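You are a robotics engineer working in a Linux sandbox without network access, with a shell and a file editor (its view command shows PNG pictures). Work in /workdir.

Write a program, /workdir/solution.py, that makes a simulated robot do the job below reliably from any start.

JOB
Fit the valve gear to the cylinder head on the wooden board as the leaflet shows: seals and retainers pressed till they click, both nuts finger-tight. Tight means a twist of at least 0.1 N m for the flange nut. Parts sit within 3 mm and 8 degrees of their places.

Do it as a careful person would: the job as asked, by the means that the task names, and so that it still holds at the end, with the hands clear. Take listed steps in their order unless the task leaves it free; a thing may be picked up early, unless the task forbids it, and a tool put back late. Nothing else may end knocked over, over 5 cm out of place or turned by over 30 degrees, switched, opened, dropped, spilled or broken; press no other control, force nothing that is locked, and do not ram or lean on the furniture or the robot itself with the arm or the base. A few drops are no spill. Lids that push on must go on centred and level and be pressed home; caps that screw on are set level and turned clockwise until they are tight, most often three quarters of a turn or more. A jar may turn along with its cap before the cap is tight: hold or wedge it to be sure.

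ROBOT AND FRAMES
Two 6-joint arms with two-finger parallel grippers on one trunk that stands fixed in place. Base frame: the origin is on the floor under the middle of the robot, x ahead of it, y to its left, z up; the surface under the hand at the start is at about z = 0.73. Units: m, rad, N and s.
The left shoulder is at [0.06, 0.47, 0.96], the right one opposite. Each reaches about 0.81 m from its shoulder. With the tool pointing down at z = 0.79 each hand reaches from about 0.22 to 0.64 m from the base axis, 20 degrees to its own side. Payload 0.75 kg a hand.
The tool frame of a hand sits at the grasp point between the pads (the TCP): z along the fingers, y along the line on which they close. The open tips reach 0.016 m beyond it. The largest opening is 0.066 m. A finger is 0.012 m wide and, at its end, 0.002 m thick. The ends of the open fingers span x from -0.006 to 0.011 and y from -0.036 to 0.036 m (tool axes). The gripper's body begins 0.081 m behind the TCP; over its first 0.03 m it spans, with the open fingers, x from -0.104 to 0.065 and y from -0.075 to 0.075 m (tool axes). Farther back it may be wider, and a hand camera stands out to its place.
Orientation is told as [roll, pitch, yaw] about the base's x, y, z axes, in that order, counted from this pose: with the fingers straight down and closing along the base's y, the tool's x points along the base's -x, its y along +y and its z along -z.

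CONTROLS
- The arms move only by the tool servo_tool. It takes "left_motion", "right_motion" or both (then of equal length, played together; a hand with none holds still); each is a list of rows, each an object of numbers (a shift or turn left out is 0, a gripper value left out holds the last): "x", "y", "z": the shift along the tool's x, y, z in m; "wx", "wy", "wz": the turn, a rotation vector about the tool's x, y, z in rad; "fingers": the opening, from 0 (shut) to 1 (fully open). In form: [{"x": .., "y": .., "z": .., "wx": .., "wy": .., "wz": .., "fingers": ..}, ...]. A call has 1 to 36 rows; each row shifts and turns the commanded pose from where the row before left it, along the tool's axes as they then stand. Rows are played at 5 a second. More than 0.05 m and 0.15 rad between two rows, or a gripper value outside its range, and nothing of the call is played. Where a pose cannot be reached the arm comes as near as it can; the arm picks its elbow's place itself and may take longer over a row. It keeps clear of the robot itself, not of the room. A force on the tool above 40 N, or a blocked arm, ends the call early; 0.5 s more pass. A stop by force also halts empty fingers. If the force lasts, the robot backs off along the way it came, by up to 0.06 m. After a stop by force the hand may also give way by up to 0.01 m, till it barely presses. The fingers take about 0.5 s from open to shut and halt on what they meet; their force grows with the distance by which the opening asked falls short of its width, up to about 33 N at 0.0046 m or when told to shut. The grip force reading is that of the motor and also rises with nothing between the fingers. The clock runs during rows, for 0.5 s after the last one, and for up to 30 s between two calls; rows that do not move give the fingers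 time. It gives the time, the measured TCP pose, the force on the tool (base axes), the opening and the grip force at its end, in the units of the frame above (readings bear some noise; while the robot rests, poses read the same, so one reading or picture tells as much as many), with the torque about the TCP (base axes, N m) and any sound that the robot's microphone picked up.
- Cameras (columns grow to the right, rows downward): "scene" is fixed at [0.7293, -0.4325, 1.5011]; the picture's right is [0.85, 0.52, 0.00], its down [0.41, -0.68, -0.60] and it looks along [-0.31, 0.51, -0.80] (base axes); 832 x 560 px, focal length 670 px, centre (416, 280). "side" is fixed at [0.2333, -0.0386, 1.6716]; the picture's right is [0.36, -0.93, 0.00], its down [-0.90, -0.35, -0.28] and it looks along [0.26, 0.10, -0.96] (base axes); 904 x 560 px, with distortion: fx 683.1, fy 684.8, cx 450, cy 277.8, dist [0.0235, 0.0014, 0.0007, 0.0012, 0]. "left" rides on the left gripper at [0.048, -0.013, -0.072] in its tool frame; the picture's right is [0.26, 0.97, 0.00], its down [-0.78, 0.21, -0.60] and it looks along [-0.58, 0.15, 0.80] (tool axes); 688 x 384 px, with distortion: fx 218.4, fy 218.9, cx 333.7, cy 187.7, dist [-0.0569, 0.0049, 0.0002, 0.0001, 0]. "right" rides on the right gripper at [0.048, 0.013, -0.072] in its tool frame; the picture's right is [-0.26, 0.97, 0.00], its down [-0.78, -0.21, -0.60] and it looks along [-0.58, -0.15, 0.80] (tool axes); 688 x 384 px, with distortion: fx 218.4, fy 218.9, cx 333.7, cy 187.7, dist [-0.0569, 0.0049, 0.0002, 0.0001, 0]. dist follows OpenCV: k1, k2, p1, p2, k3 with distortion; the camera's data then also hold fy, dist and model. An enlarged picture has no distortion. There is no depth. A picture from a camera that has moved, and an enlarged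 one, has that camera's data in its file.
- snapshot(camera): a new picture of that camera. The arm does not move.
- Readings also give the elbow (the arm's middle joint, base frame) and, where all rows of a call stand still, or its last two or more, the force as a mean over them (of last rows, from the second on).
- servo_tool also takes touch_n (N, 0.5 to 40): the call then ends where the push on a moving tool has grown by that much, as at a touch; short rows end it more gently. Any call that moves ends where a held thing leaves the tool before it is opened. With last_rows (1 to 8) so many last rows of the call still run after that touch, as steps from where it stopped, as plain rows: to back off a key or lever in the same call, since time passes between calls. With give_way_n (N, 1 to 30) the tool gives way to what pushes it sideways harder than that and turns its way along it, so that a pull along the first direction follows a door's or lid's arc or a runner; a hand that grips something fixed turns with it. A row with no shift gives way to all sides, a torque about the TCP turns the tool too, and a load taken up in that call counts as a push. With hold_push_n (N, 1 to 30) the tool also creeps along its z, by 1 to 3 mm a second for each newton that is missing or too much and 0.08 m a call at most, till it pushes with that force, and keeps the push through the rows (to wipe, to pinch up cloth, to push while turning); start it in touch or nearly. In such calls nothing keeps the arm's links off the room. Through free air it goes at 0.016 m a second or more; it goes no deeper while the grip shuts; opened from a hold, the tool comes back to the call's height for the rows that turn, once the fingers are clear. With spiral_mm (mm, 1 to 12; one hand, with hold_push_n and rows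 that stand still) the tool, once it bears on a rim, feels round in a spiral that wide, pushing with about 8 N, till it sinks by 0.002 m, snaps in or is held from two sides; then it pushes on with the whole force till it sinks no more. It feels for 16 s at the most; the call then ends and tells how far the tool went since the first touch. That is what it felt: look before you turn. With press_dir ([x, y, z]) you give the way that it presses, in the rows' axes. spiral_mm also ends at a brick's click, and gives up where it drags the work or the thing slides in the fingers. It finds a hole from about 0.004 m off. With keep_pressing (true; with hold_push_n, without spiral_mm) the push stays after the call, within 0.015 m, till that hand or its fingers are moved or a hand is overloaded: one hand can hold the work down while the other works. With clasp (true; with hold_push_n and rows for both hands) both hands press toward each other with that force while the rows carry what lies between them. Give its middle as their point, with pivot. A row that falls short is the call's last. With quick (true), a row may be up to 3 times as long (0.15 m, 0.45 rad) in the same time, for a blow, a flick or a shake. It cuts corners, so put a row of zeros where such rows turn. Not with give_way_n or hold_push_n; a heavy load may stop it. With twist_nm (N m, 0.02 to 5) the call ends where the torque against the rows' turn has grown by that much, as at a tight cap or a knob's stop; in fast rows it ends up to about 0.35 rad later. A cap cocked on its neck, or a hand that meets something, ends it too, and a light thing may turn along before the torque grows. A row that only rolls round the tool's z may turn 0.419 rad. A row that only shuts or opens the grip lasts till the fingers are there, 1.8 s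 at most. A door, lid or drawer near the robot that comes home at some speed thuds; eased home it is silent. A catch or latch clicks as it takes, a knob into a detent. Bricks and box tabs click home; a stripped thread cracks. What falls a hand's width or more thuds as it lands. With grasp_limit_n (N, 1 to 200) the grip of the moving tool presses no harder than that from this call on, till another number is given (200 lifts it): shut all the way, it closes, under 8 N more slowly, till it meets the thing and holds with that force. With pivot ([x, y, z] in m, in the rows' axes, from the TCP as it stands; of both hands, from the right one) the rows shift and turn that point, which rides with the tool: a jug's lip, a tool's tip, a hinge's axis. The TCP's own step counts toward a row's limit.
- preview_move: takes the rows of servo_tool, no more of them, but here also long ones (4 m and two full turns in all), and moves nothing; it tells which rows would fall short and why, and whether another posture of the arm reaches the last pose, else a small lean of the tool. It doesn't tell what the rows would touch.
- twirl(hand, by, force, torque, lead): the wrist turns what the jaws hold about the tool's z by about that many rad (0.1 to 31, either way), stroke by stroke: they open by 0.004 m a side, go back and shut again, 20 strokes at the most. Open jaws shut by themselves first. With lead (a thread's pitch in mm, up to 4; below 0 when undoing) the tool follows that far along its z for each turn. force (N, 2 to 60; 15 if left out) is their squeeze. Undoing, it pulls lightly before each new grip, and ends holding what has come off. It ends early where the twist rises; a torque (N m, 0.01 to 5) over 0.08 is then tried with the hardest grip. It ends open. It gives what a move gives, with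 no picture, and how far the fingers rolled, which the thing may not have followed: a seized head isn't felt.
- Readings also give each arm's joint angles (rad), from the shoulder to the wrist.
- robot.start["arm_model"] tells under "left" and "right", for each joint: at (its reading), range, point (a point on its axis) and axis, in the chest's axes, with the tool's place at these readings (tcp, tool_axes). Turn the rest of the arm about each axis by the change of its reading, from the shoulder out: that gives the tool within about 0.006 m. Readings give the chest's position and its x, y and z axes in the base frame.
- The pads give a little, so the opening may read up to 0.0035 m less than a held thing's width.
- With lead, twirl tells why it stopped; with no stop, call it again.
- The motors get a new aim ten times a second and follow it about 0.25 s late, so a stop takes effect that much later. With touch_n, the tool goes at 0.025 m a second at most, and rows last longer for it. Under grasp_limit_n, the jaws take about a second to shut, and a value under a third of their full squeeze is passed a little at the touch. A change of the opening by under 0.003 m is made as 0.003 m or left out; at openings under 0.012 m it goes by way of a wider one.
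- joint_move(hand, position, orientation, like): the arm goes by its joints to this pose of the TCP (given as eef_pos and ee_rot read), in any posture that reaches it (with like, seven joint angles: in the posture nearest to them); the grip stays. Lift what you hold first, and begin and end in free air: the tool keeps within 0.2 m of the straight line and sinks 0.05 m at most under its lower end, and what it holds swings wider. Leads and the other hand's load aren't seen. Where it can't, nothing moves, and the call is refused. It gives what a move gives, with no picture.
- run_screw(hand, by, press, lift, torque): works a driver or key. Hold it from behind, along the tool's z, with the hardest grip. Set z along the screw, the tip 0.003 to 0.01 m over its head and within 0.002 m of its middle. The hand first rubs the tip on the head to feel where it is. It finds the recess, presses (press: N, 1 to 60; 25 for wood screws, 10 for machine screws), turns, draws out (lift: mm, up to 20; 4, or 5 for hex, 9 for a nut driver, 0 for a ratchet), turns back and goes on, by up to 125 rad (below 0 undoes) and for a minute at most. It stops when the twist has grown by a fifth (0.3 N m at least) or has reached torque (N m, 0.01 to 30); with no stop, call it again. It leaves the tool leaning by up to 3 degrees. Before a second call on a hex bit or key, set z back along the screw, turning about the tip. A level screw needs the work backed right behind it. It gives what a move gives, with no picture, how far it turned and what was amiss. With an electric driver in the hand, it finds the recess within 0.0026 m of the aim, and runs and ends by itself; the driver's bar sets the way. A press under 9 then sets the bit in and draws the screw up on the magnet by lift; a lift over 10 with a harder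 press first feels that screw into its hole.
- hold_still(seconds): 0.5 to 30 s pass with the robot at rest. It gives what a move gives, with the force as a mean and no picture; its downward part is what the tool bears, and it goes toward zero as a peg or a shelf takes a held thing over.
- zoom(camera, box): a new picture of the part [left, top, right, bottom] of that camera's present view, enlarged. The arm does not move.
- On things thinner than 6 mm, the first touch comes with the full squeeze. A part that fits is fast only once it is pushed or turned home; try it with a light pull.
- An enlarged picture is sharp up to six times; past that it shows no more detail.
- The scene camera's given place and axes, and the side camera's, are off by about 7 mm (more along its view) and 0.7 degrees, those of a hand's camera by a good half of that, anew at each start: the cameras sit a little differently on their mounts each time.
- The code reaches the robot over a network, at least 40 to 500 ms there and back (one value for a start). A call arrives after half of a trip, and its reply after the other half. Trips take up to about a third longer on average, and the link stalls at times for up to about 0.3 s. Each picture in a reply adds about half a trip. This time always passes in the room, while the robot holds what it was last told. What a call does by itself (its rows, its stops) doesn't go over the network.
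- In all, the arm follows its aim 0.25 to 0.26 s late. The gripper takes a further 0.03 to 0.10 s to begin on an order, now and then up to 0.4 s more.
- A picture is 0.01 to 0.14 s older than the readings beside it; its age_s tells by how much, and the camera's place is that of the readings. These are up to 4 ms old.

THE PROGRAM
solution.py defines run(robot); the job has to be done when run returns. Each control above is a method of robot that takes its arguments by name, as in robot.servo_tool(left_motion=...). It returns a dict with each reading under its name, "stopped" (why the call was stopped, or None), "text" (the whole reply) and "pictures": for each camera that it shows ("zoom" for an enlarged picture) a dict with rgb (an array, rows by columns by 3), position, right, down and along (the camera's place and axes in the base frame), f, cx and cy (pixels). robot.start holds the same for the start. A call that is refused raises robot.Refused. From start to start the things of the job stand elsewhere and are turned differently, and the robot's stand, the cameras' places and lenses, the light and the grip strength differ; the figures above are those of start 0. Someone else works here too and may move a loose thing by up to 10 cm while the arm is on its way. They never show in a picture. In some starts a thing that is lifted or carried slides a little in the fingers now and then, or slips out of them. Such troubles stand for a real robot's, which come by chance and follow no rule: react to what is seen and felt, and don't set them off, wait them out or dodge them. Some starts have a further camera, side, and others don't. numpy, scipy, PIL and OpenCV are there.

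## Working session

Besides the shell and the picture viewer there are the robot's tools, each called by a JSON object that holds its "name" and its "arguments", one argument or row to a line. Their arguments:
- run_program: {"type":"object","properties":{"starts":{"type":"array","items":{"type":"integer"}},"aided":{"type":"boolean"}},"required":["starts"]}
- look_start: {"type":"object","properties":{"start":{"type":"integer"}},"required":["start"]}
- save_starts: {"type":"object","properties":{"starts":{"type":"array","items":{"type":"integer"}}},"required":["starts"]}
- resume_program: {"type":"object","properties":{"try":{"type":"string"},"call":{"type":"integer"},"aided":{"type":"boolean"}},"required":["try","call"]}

Start 0 reads:
t: 0.0
left_eef_pos: [0.325, 0.1399, 1.0018]
left_ee_rot: [0.007, 0.01, -0.003]
left_contact_force: [0.3, 0.2, 0.4]
left_ft_torque: [-0.05, 0.0, -0.05]
left_grip_width: 0.066
left_grip_force: 0.0
left_joint angles: [0.894, 0.236, 0.0, 1.457, 0.003, 1.463, 0.888]
left_elbow: [0.14, 0.3699, 1.238]
right_eef_pos: [0.3597, -0.2124, 1.0449]
right_ee_rot: [-0.007, 0.011, 0.002]
right_contact_force: [0.4, 0.7, 0.7]
right_ft_torque: [-0.06, 0.03, -0.01]
right_grip_width: 0.066
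right_grip_force: 0.0
right_joint angles: [0.709, 0.129, 0.0, 1.459, 0.002, 1.567, 0.707]
right_elbow: [0.134, -0.4061, 1.25]
chest position: [0.0, 0.0001, 0.9599]
chest axes: [[1.0, 0.0, 0.0], [0.0, 1.0, 0.0], [0.0, 0.0, 1.0]]
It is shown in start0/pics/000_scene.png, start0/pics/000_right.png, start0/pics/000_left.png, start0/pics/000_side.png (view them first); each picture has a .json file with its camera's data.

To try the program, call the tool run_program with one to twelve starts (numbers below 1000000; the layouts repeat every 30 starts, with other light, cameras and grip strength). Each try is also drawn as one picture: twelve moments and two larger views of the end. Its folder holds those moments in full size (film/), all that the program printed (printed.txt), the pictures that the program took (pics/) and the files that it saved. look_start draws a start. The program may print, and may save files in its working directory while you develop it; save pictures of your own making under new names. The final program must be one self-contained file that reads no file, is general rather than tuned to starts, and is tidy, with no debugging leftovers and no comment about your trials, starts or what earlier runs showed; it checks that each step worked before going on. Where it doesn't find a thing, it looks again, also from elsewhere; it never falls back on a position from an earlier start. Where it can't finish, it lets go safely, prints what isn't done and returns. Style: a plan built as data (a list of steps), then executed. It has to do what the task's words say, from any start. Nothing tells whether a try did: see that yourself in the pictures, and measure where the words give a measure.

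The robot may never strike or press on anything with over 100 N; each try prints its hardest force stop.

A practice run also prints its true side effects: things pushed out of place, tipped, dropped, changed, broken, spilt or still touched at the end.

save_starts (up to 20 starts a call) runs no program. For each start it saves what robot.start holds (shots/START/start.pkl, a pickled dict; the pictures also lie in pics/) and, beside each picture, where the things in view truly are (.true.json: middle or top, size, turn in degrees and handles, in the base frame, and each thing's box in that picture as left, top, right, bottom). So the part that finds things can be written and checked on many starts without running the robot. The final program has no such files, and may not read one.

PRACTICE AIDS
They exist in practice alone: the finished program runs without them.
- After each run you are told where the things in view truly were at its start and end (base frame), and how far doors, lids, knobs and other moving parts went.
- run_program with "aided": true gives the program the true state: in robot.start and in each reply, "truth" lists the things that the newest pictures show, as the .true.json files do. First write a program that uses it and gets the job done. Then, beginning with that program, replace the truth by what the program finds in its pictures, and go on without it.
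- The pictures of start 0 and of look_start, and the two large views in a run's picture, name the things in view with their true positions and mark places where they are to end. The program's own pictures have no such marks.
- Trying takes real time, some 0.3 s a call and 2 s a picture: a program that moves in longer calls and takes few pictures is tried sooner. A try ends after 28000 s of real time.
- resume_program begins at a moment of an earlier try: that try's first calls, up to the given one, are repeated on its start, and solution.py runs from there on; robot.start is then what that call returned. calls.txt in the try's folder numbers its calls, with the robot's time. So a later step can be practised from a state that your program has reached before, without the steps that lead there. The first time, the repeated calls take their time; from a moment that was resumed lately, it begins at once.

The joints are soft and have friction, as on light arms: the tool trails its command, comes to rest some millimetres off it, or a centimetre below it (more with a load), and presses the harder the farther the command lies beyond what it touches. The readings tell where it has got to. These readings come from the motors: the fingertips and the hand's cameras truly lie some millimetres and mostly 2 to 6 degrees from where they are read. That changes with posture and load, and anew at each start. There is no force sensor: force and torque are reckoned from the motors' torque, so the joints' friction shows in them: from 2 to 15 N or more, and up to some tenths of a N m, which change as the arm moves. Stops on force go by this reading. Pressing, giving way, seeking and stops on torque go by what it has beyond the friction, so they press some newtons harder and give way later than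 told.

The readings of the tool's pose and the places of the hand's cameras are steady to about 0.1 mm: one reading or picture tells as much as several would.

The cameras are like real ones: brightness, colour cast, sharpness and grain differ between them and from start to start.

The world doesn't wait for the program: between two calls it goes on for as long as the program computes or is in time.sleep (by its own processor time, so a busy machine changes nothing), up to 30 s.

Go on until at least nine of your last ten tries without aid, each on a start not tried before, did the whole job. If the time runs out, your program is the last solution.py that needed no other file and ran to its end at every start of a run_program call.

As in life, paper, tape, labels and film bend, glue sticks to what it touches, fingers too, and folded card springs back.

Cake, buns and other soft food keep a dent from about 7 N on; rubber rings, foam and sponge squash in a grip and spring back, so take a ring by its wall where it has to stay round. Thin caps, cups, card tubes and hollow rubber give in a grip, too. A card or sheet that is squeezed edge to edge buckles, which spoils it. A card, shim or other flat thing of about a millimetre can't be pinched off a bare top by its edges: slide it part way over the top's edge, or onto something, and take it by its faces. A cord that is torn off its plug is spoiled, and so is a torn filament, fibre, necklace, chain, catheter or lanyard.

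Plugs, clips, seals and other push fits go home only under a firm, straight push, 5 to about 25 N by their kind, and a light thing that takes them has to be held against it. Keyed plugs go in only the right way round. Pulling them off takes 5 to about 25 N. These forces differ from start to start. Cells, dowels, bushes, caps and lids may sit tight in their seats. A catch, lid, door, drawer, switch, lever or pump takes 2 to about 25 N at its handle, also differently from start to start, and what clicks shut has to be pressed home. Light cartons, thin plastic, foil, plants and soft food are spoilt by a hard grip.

```bash
cd /workdir; ls -laR . | head -50; nproc; free -g; python3 -c "import cv2, scipy, numpy; print(cv2.__version__, scipy.__version__, numpy.__version__)"; pip list 2>/dev/null
```

```text
.:
total 16
drwxr-xr-x  4 agent agent 4096 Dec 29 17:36 .
drwxr-xr-x 22 root  root  4096 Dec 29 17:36 ..
drwxr-xr-x  2 agent agent 4096 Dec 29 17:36 pics
drwxr-xr-x  3 agent agent 4096 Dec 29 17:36 start0

./pics:
total 8
drwxr-xr-x 2 agent agent 4096 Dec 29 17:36 .
drwxr-xr-x 4 agent agent 4096 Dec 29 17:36 ..

./start0:
total 12
drwxr-xr-x 3 agent agent 4096 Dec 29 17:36 .
drwxr-xr-x 4 agent agent 4096 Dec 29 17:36 ..
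drwxr-xr-x 2 agent agent 4096 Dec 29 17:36 pics

./start0/pics:
total 2336
drwxr-xr-x 2 agent agent   4096 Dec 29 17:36 .
drwxr-xr-x 3 agent agent   4096 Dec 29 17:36 ..
-rw-r--r-- 1 agent agent    273 Jan  1  1970 000_left.json
-rw-r--r-- 1 agent agent 348532 Jan  1  1970 000_left.png
-rw-r--r-- 1 agent agent    272 Jan  1  1970 000_right.json
-rw-r--r-- 1 agent agent 380443 Jan  1  1970 000_right.png
-rw-r--r-- 1 agent agent    198 Jan  1  1970 000_scene.json
-rw-r--r-- 1 agent agent 797830 Jan  1  1970 000_scene.png
-rw-r--r-- 1 agent agent    274 Jan  1  1970 000_side.json
-rw-r--r-- 1 agent agent 833010 Jan  1  1970 000_side.png
2
               total        used        free      shared  buff/cache   available
Mem:               3           0           3           0           0           3
Swap:              0           0           0
4.12.0 1.16.1 2.3.5
```

View /workdir/start0/pics/000_scene.png

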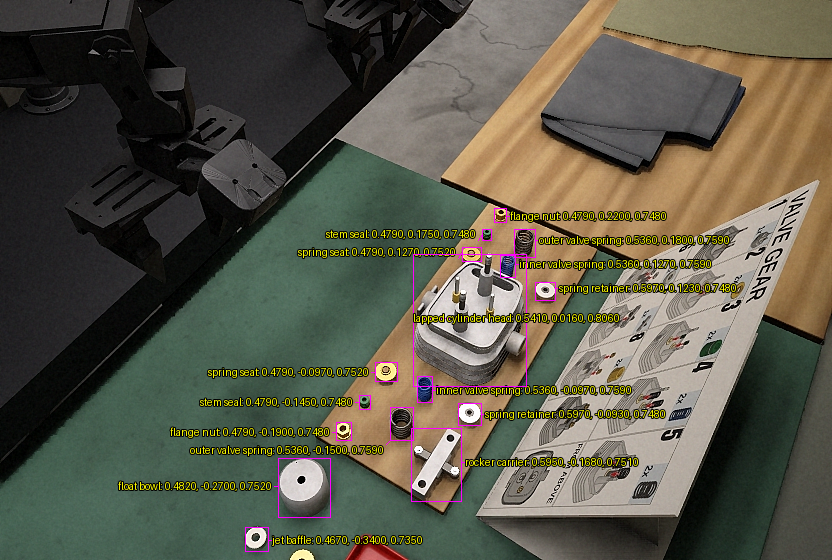

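View /workdir/start0/pics/000_side.png

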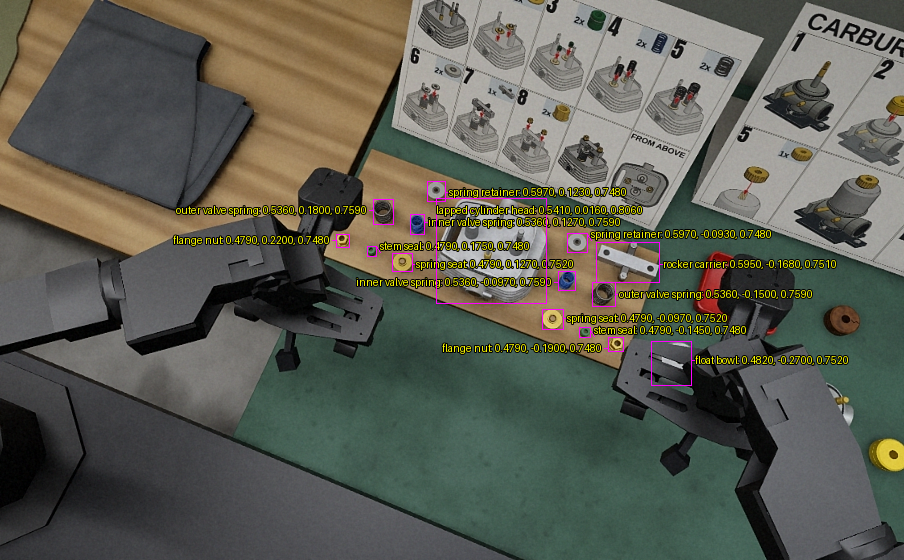

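View /workdir/start0/pics/000_left.png

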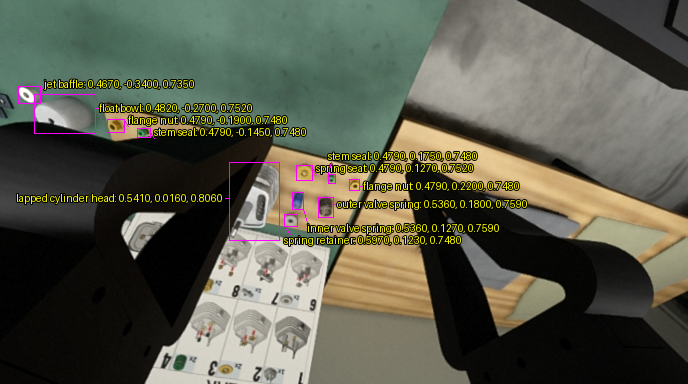

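View /workdir/start0/pics/000_right.png

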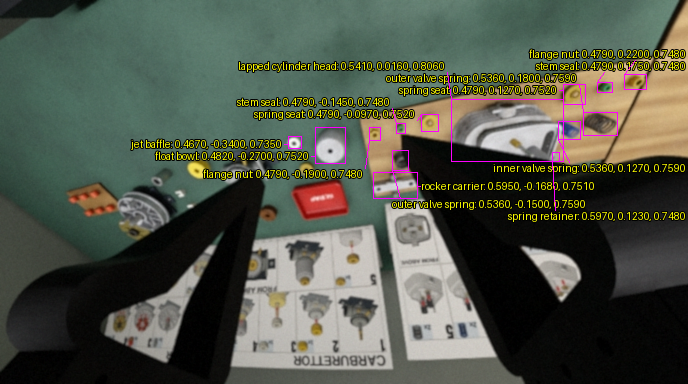

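{"name": "save_starts", "arguments": {
  "starts": [0,1,2,3,4,5,6,7,8,9,10,11,12,13,14,15,16,17,18,19]
}}

```text
shots/0: start.pkl, pics/000_scene.true.json, pics/000_right.true.json, pics/000_left.true.json, pics/000_side.true.json
shots/1: start.pkl, pics/000_scene.true.json, pics/000_right.true.json, pics/000_left.true.json, pics/000_side.true.json
shots/2: start.pkl, pics/000_scene.true.json, pics/000_right.true.json, pics/000_left.true.json, pics/000_side.true.json
shots/3: start.pkl, pics/000_scene.true.json, pics/000_right.true.json, pics/000_left.true.json, pics/000_side.true.json
shots/4: start.pkl, pics/000_scene.true.json, pics/000_right.true.json, pics/000_left.true.json, pics/000_side.true.json
shots/5: start.pkl, pics/000_scene.true.json, pics/000_right.true.json, pics/000_left.true.json, pics/000_side.true.json
shots/6: start.pkl, pics/000_scene.true.json, pics/000_right.true.json, pics/000_left.true.json, pics/000_side.true.json
shots/7: start.pkl, pics/000_scene.true.json, pics/000_right.true.json, pics/000_left.true.json, pics/000_side.true.json
shots/8: start.pkl, pics/000_scene.true.json, pics/000_right.true.json, pics/000_left.true.json, pics/000_side.true.json
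shots/9: start.pkl, pics/000_scene.true.json, pics/000_right.true.json, pics/000_left.true.json, pics/000_side.true.json
shots/10: start.pkl, pics/000_scene.true.json, pics/000_right.true.json, pics/000_left.true.json, pics/000_side.true.json
shots/11: start.pkl, pics/000_scene.true.json, pics/000_right.true.json, pics/000_left.true.json, pics/000_side.true.json
shots/12: start.pkl, pics/000_scene.true.json, pics/000_right.true.json, pics/000_left.true.json, pics/000_side.true.json
shots/13: start.pkl, pics/000_scene.true.json, pics/000_right.true.json, pics/000_left.true.json, pics/000_side.true.json
shots/14: start.pkl, pics/000_scene.true.json, pics/000_right.true.json, pics/000_left.true.json, pics/000_side.true.json
shots/15: start.pkl, pics/000_scene.true.json, pics/000_right.true.json, pics/000_left.true.json, pics/000_side.true.json
shots/16: start.pkl, pics/000_scene.true.json, pics/000_right.true.json, pics/000_left.true.json, pics/000_side.true.json
shots/17: start.pkl, pics/000_scene.true.json, pics/000_right.true.json, pics/000_left.true.json, pics/000_side.true.json
shots/18: start.pkl, pics/000_scene.true.json, pics/000_right.true.json, pics/000_left.true.json, pics/000_side.true.json
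shots/19: start.pkl, pics/000_scene.true.json, pics/000_right.true.json, pics/000_left.true.json, pics/000_side.true.json
```

```bash
cd /workdir; cat start0/pics/*.json; ls shots shots/0 shots/0/pics; cat shots/0/pics/*scene*.true.json
```

```text
{"position": [0.2769, 0.1261, 1.0748], "right": [-0.2525, 0.9676, 0.0093], "down": [0.7826, 0.1985, 0.59], "along": [0.569, 0.1562, -0.8073], "f": 218.4, "cx": 333.7, "cy": 187.7, "fy": 218.9, "dist": [-0.0569, 0.0049, 0.0002, 0.0001, 0], "model": "radial", "age_s": 0.022}{"position": [0.3128, -0.199, 1.1168], "right": [0.2546, 0.967, -0.01], "down": [0.7829, -0.2, 0.5891], "along": [0.5677, -0.1577, -0.8079], "f": 218.4, "cx": 333.7, "cy": 187.7, "fy": 218.9, "dist": [-0.0569, 0.0049, 0.0002, 0.0001, 0], "model": "radial", "age_s": 0.018}{"position": [0.7293, -0.4325, 1.5011], "right": [0.8548, 0.5189, 0.0], "down": [0.4148, -0.6834, -0.6007], "along": [-0.3117, 0.5135, -0.7995], "f": 670.0, "cx": 416.0, "cy": 280.0, "age_s": 0.018}{"position": [0.2333, -0.0386, 1.6716], "right": [0.3642, -0.9313, 0.0], "down": [-0.8951, -0.35, -0.2761], "along": [0.2572, 0.1006, -0.9611], "f": 683.1, "cx": 450.0, "cy": 277.8, "fy": 684.8, "dist": [0.0235, 0.0014, 0.0007, 0.0012, 0], "model": "radial", "age_s": 0.036}shots:
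0
1
10
11
12
13
14
15
16
17
18
19
2
3
4
5
6
7
8
9

shots/0:
pics
start.pkl

shots/0/pics:
000_left.json
000_left.png
000_left.true.json
000_right.json
000_right.png
000_right.true.json
000_scene.json
000_scene.png
000_scene.true.json
000_side.json
000_side.png
000_side.true.json
{"time_s": 0.0, "things": [{"name": "spring seat", "centre": [0.479, 0.127, 0.752], "size": [0.028, 0.026, 0.005], "yaw": -90.0, "tilt": 0, "foot_top_z": [0.75, 0.755], "box": [462, 247, 481, 261]}, {"name": "inner valve spring", "centre": [0.536, 0.127, 0.759], "size": [0.019, 0.018, 0.034], "yaw": -90.0, "tilt": 0, "foot_top_z": [0.742, 0.776], "box": [500, 255, 515, 277]}, {"name": "outer valve spring", "centre": [0.536, 0.18, 0.759], "size": [0.027, 0.026, 0.034], "yaw": -90.0, "tilt": 0, "foot_top_z": [0.742, 0.776], "box": [514, 229, 535, 257]}, {"name": "spring seat", "centre": [0.479, -0.097, 0.752], "size": [0.028, 0.026, 0.005], "yaw": -90.0, "tilt": 0, "foot_top_z": [0.75, 0.755], "box": [375, 362, 397, 381]}, {"name": "inner valve spring", "centre": [0.536, -0.097, 0.759], "size": [0.019, 0.018, 0.034], "yaw": -90.0, "tilt": 0, "foot_top_z": [0.742, 0.776], "box": [417, 376, 432, 402]}, {"name": "outer valve spring", "centre": [0.536, -0.15, 0.759], "size": [0.027, 0.026, 0.034], "yaw": -90.0, "tilt": 0, "foot_top_z": [0.742, 0.776], "box": [390, 407, 413, 440]}, {"name": "rocker carrier", "centre": [0.595, -0.168, 0.751], "size": [0.084, 0.059, 0.018], "yaw": -90.0, "tilt": 0, "foot_top_z": [0.742, 0.76], "box": [411, 428, 461, 501]}, {"name": "stem seal", "centre": [0.479, 0.175, 0.748], "size": [0.013, 0.012, 0.012], "yaw": -90.0, "tilt": 0, "foot_top_z": [0.742, 0.754], "box": [482, 229, 491, 240]}, {"name": "spring retainer", "centre": [0.597, 0.123, 0.748], "size": [0.027, 0.026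, 0.012], "yaw": -90.0, "tilt": 0, "foot_top_z": [0.742, 0.753], "box": [535, 282, 555, 300]}, {"name": "flange nut", "centre": [0.479, 0.22, 0.748], "size": [0.018, 0.017, 0.012], "yaw": -90.0, "tilt": 0, "foot_top_z": [0.742, 0.754], "box": [494, 208, 506, 222]}, {"name": "stem seal", "centre": [0.479, -0.145, 0.748], "size": [0.013, 0.012, 0.012], "yaw": -90.0, "tilt": 0, "foot_top_z": [0.742, 0.754], "box": [359, 395, 370, 409]}, {"name": "spring retainer", "centre": [0.597, -0.093, 0.748], "size": [0.027, 0.026, 0.012], "yaw": -90.0, "tilt": 0, "foot_top_z": [0.742, 0.753], "box": [458, 403, 481, 425]}, {"name": "flange nut", "centre": [0.479, -0.19, 0.748], "size": [0.018, 0.017, 0.012], "yaw": -90.0, "tilt": 0, "foot_top_z": [0.742, 0.754], "box": [336, 422, 351, 440]}, {"name": "float bowl", "centre": [0.482, -0.27, 0.752], "size": [0.054, 0.054, 0.044], "yaw": -90.0, "tilt": 0, "foot_top_z": [0.73, 0.774], "box": [278, 458, 330, 517]}, {"name": "lapped cylinder head", "centre": [0.541, 0.016, 0.806], "size": [0.146, 0.143, 0.128], "yaw": -90.0, "tilt": 0, "foot_top_z": [0.742, 0.87], "box": [413, 254, 526, 386]}, {"name": "jet baffle", "centre": [0.467, -0.34, 0.735], "size": [0.023, 0.022, 0.01], "yaw": -90.0, "tilt": 0, "foot_top_z": [0.73, 0.74], "box": [245, 527, 268, 551]}]}
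```

{"name": "save_starts", "arguments": {
  "starts": [20,21,22,23,24,25,26,27,28,29]
}}

```text
shots/20: start.pkl, pics/000_scene.true.json, pics/000_right.true.json, pics/000_left.true.json, pics/000_side.true.json
shots/21: start.pkl, pics/000_scene.true.json, pics/000_right.true.json, pics/000_left.true.json, pics/000_side.true.json
shots/22: start.pkl, pics/000_scene.true.json, pics/000_right.true.json, pics/000_left.true.json, pics/000_side.true.json
shots/23: start.pkl, pics/000_scene.true.json, pics/000_right.true.json, pics/000_left.true.json, pics/000_side.true.json
shots/24: start.pkl, pics/000_scene.true.json, pics/000_right.true.json, pics/000_left.true.json, pics/000_side.true.json
shots/25: start.pkl, pics/000_scene.true.json, pics/000_right.true.json, pics/000_left.true.json, pics/000_side.true.json
shots/26: start.pkl, pics/000_scene.true.json, pics/000_right.true.json, pics/000_left.true.json, pics/000_side.true.json
shots/27: start.pkl, pics/000_scene.true.json, pics/000_right.true.json, pics/000_left.true.json, pics/000_side.true.json
shots/28: start.pkl, pics/000_scene.true.json, pics/000_right.true.json, pics/000_left.true.json, pics/000_side.true.json
shots/29: start.pkl, pics/000_scene.true.json, pics/000_right.true.json, pics/000_left.true.json, pics/000_side.true.json
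```

```bash
cd /workdir; python3 -c "
import pickle, numpy as np, json, glob
s=pickle.load(open('shots/0/start.pkl','rb'))
for k,v in s.items():
    if k=='pictures':
        for c,p in v.items(): print(c,{a:(b.shape if hasattr(b,'shape') else b) for a,b in p.items()})
    else: print(k,v)
for i in range(30):
    s=pickle.load(open(f'shots/{i}/start.pkl','rb'))
    th={}
    for f in glob.glob(f'shots/{i}/pics/*.true.json'):
        for t in json.load(open(f))['things']:
            th[(t['name'],tuple(t['centre']))]=t
    h=[t for t in th.values() if 'head' in t['name']]
    print(i,list(s['pictures']),[(t['name'],t['centre'],t['size'],t['yaw']) for t in h], s['pictures']['scene']['position'],s['pictures']['scene']['f'],s['pictures']['scene']['rgb'].shape)
"
```

```text
stopped None
text t: 0.0
left_eef_pos: [0.325, 0.1399, 1.0018]
left_ee_rot: [0.007, 0.01, -0.003]
left_contact_force: [0.3, 0.2, 0.4]
left_ft_torque: [-0.05, 0.0, -0.05]
left_grip_width: 0.066
left_grip_force: 0.0
left_joint angles: [0.894, 0.236, 0.0, 1.457, 0.003, 1.463, 0.888]
left_elbow: [0.14, 0.3699, 1.238]
right_eef_pos: [0.3597, -0.2124, 1.0449]
right_ee_rot: [-0.007, 0.011, 0.002]
right_contact_force: [0.4, 0.7, 0.7]
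right_ft_torque: [-0.06, 0.03, -0.01]
right_grip_width: 0.066
right_grip_force: 0.0
right_joint angles: [0.709, 0.129, 0.0, 1.459, 0.002, 1.567, 0.707]
right_elbow: [0.134, -0.4061, 1.25]
chest position: [0.0, 0.0001, 0.9599]
chest axes: [[1.0, 0.0, 0.0], [0.0, 1.0, 0.0], [0.0, 0.0, 1.0]]
t 0.0
left_eef_pos [0.325, 0.1399, 1.0018]
left_ee_rot [0.007, 0.01, -0.003]
left_contact_force [0.3, 0.2, 0.4]
left_ft_torque [-0.05, 0.0, -0.05]
left_grip_width 0.066
left_grip_force 0.0
left_joint angles [0.894, 0.236, 0.0, 1.457, 0.003, 1.463, 0.888]
left_elbow [0.14, 0.3699, 1.238]
right_eef_pos [0.3597, -0.2124, 1.0449]
right_ee_rot [-0.007, 0.011, 0.002]
right_contact_force [0.4, 0.7, 0.7]
right_ft_torque [-0.06, 0.03, -0.01]
right_grip_width 0.066
right_grip_force 0.0
right_joint angles [0.709, 0.129, 0.0, 1.459, 0.002, 1.567, 0.707]
right_elbow [0.134, -0.4061, 1.25]
chest position [0.0, 0.0001, 0.9599]
chest axes [[1.0, 0.0, 0.0], [0.0, 1.0, 0.0], [0.0, 0.0, 1.0]]
scene {'position': (3,), 'right': (3,), 'down': (3,), 'along': (3,), 'f': 670.0, 'cx': 416.0, 'cy': 280.0, 'age_s': 0.018, 'rgb': (560, 832, 3)}
right {'position': (3,), 'right': (3,), 'down': (3,), 'along': (3,), 'f': 218.4, 'cx': 333.7, 'cy': 187.7, 'fy': 218.9, 'dist': (5,), 'model': 'radial', 'age_s': 0.018, 'rgb': (384, 688, 3)}
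left {'position': (3,), 'right': (3,), 'down': (3,), 'along': (3,), 'f': 218.4, 'cx': 333.7, 'cy': 187.7, 'fy': 218.9, 'dist': (5,), 'model': 'radial', 'age_s': 0.022, 'rgb': (384, 688, 3)}
side {'position': (3,), 'right': (3,), 'down': (3,), 'along': (3,), 'f': 683.1, 'cx': 450.0, 'cy': 277.8, 'fy': 684.8, 'dist': (5,), 'model': 'radial', 'age_s': 0.036, 'rgb': (560, 904, 3)}
arm_model {'left': {'at': [0.89291, 0.23544, 0.0, 1.45648, 0.00349, 1.46189, 0.8882], 'range': [[-3.05433, 3.05433], [-1.81514, 1.22173], [0.0, 0.0], [0.03491, 3.10669], [-3.05433, 3.05433], [-1.8326, 2.19911], [-3.05433, 3.05433]], 'point': [[0.06, 0.47, -0.048], [0.06, 0.47, 0.0], [0.06, 0.47, 0.0], [0.1402, 0.3704, 0.2778], [0.2647, 0.2158, 0.2537], [0.327, 0.1384, 0.2416], [0.3259, 0.1392, 0.1369]], 'axis': [[0.0, 0.0, -1.0], [0.7789, 0.6271, 0.0], [0.0, 0.0, 0.0], [0.7789, 0.6271, 0.0], [-0.6225, 0.7732, 0.1208], [0.7787, 0.6274, -0.0035], [0.0104, -0.0073, 0.9999]], 'slides': [False, False, False, False, False, False, False], 'tcp': [0.3249, 0.1399, 0.0419], 'tool_axes': [[-0.9999, 0.0036, 0.0096], [0.0036, 1.0, 0.0073], [-0.0096, 0.0073, -0.9999]]}, 'right': {'at': [0.70895, 0.1295, 0.0, 1.4584, 0.00244, 1.56696, 0.70651], 'range': [[-3.05433, 3.05433], [-1.81514, 1.22173], [0.0, 0.0], [0.03491, 3.10669], [-3.05433, 3.05433], [-1.8326, 2.19911], [-3.05433, 3.05433]], 'point': [[0.06, -0.47, -0.0481], [0.06, -0.47, 0.0], [0.06, -0.47, 0.0], [0.1342, -0.4063, 0.2898], [0.286, -0.2762, 0.2864], [0.3619, -0.2111, 0.2847], [0.3607, -0.2118, 0.1799]], 'axis': [[0.0, 0.0, 1.0], [-0.651, 0.7591, 0.0], [0.0, 0.0, 0.0], [-0.651, 0.7591, 0.0], [0.759, 0.6509, -0.0171], [-0.651, 0.7591, 0.0024], [-0.0116, -0.0068, -0.9999]], 'slides': [False, False, False, False, False, False, False], 'tcp': [0.3597, -0.2124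, 0.0849], 'tool_axes': [[-0.9999, -0.0016, 0.0108], [-0.0016, 1.0, -0.0068], [-0.0108, -0.0068, -0.9999]]}}
0 ['scene', 'right', 'left', 'side'] [('lapped cylinder head', [0.541, 0.016, 0.806], [0.146, 0.143, 0.128], -90.0)] [ 0.7293 -0.4325  1.5011] 670.0 (560, 832, 3)
1 ['scene', 'right', 'left', 'side'] [('lapped cylinder head', [0.541, 0.016, 0.806], [0.146, 0.143, 0.128], -90.0)] [0.1748 0.4997 1.4464] 769.0 (560, 832, 3)
2 ['scene', 'right', 'left', 'side'] [('lapped cylinder head', [0.541, 0.016, 0.806], [0.146, 0.143, 0.128], -90.0)] [0.2686 0.4555 1.5219] 730.4 (560, 832, 3)
3 ['scene', 'right', 'left', 'side'] [('lapped cylinder head', [0.541, 0.016, 0.806], [0.146, 0.143, 0.128], -90.0)] [0.2898 0.459  1.5343] 692.8 (560, 832, 3)
4 ['scene', 'right', 'left', 'side'] [] [0.3525 0.5633 1.4648] 736.4 (560, 832, 3)
5 ['scene', 'right', 'left', 'side'] [('lapped cylinder head', [0.54, 0.016, 0.806], [0.146, 0.143, 0.128], -90.0)] [0.3213 0.5481 1.4583] 728.3 (560, 832, 3)
6 ['scene', 'right', 'left', 'side'] [('lapped cylinder head', [0.541, 0.016, 0.806], [0.146, 0.143, 0.128], -90.0)] [0.227  0.5905 1.3777] 743.5 (560, 832, 3)
7 ['scene', 'right', 'left', 'side'] [] [0.2969 0.4446 1.5499] 730.3 (560, 832, 3)
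8 ['scene', 'right', 'left', 'side'] [] [0.2844 0.5072 1.4993] 741.4 (560, 832, 3)
9 ['scene', 'right', 'left', 'side'] [('lapped cylinder head', [0.541, 0.016, 0.806], [0.146, 0.143, 0.128], -90.0)] [0.2381 0.4367 1.5325] 699.9 (560, 832, 3)
10 ['scene', 'right', 'left', 'side'] [('lapped cylinder head', [0.54, 0.016, 0.806], [0.146, 0.143, 0.128], -90.0)] [0.2643 0.5909 1.4014] 751.2 (560, 832, 3)
11 ['scene', 'right', 'left', 'side'] [('lapped cylinder head', [0.541, 0.016, 0.806], [0.146, 0.143, 0.128], -90.0)] [ 0.2589 -0.5052  1.4679] 769.3 (560, 832, 3)
12 ['scene', 'right', 'left', 'side'] [('lapped cylinder head', [0.54, 0.016, 0.806], [0.146, 0.143, 0.128], -90.0)] [0.8184 0.2974 1.5488] 622.1 (560, 832, 3)
13 ['scene', 'right', 'left', 'side'] [('lapped cylinder head', [0.54, 0.016, 0.806], [0.146, 0.143, 0.128], -90.0)] [0.1592 0.6145 1.2932] 739.9 (560, 832, 3)
14 ['scene', 'right', 'left', 'side'] [('lapped cylinder head', [0.541, 0.016, 0.806], [0.146, 0.143, 0.128], -90.0)] [0.2769 0.555  1.464 ] 747.7 (560, 832, 3)
15 ['scene', 'right', 'left', 'side'] [('lapped cylinder head', [0.541, 0.016, 0.806], [0.146, 0.143, 0.128], -90.0)] [0.2461 0.5902 1.4002] 752.0 (560, 832, 3)
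16 ['scene', 'right', 'left', 'side'] [('lapped cylinder head', [0.54, 0.016, 0.806], [0.146, 0.143, 0.128], -90.0)] [0.2963 0.5243 1.4912] 741.4 (560, 832, 3)
17 ['scene', 'right', 'left', 'side'] [('lapped cylinder head', [0.541, 0.016, 0.806], [0.146, 0.143, 0.128], -90.0)] [ 0.3122 -0.5406  1.4479] 759.4 (560, 832, 3)
18 ['scene', 'right', 'left', 'side'] [('lapped cylinder head', [0.54, 0.016, 0.806], [0.146, 0.143, 0.128], -90.0)] [ 0.2817 -0.4731  1.5001] 769.3 (560, 832, 3)
19 ['scene', 'right', 'left', 'side'] [('lapped cylinder head', [0.541, 0.016, 0.806], [0.146, 0.143, 0.128], -90.0)] [ 0.3211 -0.6243  1.3534] 744.4 (560, 832, 3)
20 ['scene', 'right', 'left', 'side'] [('lapped cylinder head', [0.541, 0.016, 0.806], [0.146, 0.143, 0.128], -90.0)] [0.344  0.587  1.4208] 733.1 (560, 832, 3)
21 ['scene', 'right', 'left', 'side'] [('lapped cylinder head', [0.541, 0.016, 0.806], [0.146, 0.143, 0.128], -90.0)] [0.2084 0.5813 1.3914] 757.1 (560, 832, 3)
22 ['scene', 'right', 'left', 'side'] [('lapped cylinder head', [0.541, 0.016, 0.806], [0.146, 0.143, 0.128], -90.0)] [0.2883 0.5722 1.4388] 744.4 (560, 832, 3)
23 ['scene', 'right', 'left', 'side'] [('lapped cylinder head', [0.541, 0.016, 0.806], [0.146, 0.143, 0.128], -90.0)] [0.2879 0.668  1.3015] 729.4 (560, 832, 3)
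24 ['scene', 'right', 'left', 'side'] [('lapped cylinder head', [0.54, 0.016, 0.806], [0.146, 0.143, 0.128], -90.0)] [ 0.3813 -0.5821  1.415 ] 749.3 (560, 832, 3)
25 ['scene', 'right', 'left', 'side'] [('lapped cylinder head', [0.541, 0.016, 0.806], [0.146, 0.143, 0.128], -90.0)] [0.1838 0.4701 1.501 ] 695.8 (560, 832, 3)
26 ['scene', 'right', 'left', 'side'] [('lapped cylinder head', [0.541, 0.016, 0.806], [0.146, 0.143, 0.128], -90.0)] [0.3749 0.6311 1.3809] 735.7 (560, 832, 3)
27 ['scene', 'right', 'left', 'side'] [('lapped cylinder head', [0.541, 0.016, 0.806], [0.146, 0.143, 0.128], -90.0)] [ 0.304  -0.5092  1.4701] 757.4 (560, 832, 3)
28 ['scene', 'right', 'left', 'side'] [('lapped cylinder head', [0.541, 0.016, 0.806], [0.146, 0.143, 0.128], -90.0)] [0.5493 0.5039 1.5346] 769.3 (560, 832, 3)
29 ['scene', 'right', 'left', 'side'] [('lapped cylinder head', [0.54, 0.016, 0.806], [0.146, 0.143, 0.128], -90.0)] [0.3328 0.4949 1.5186] 727.0 (560, 832, 3)
```

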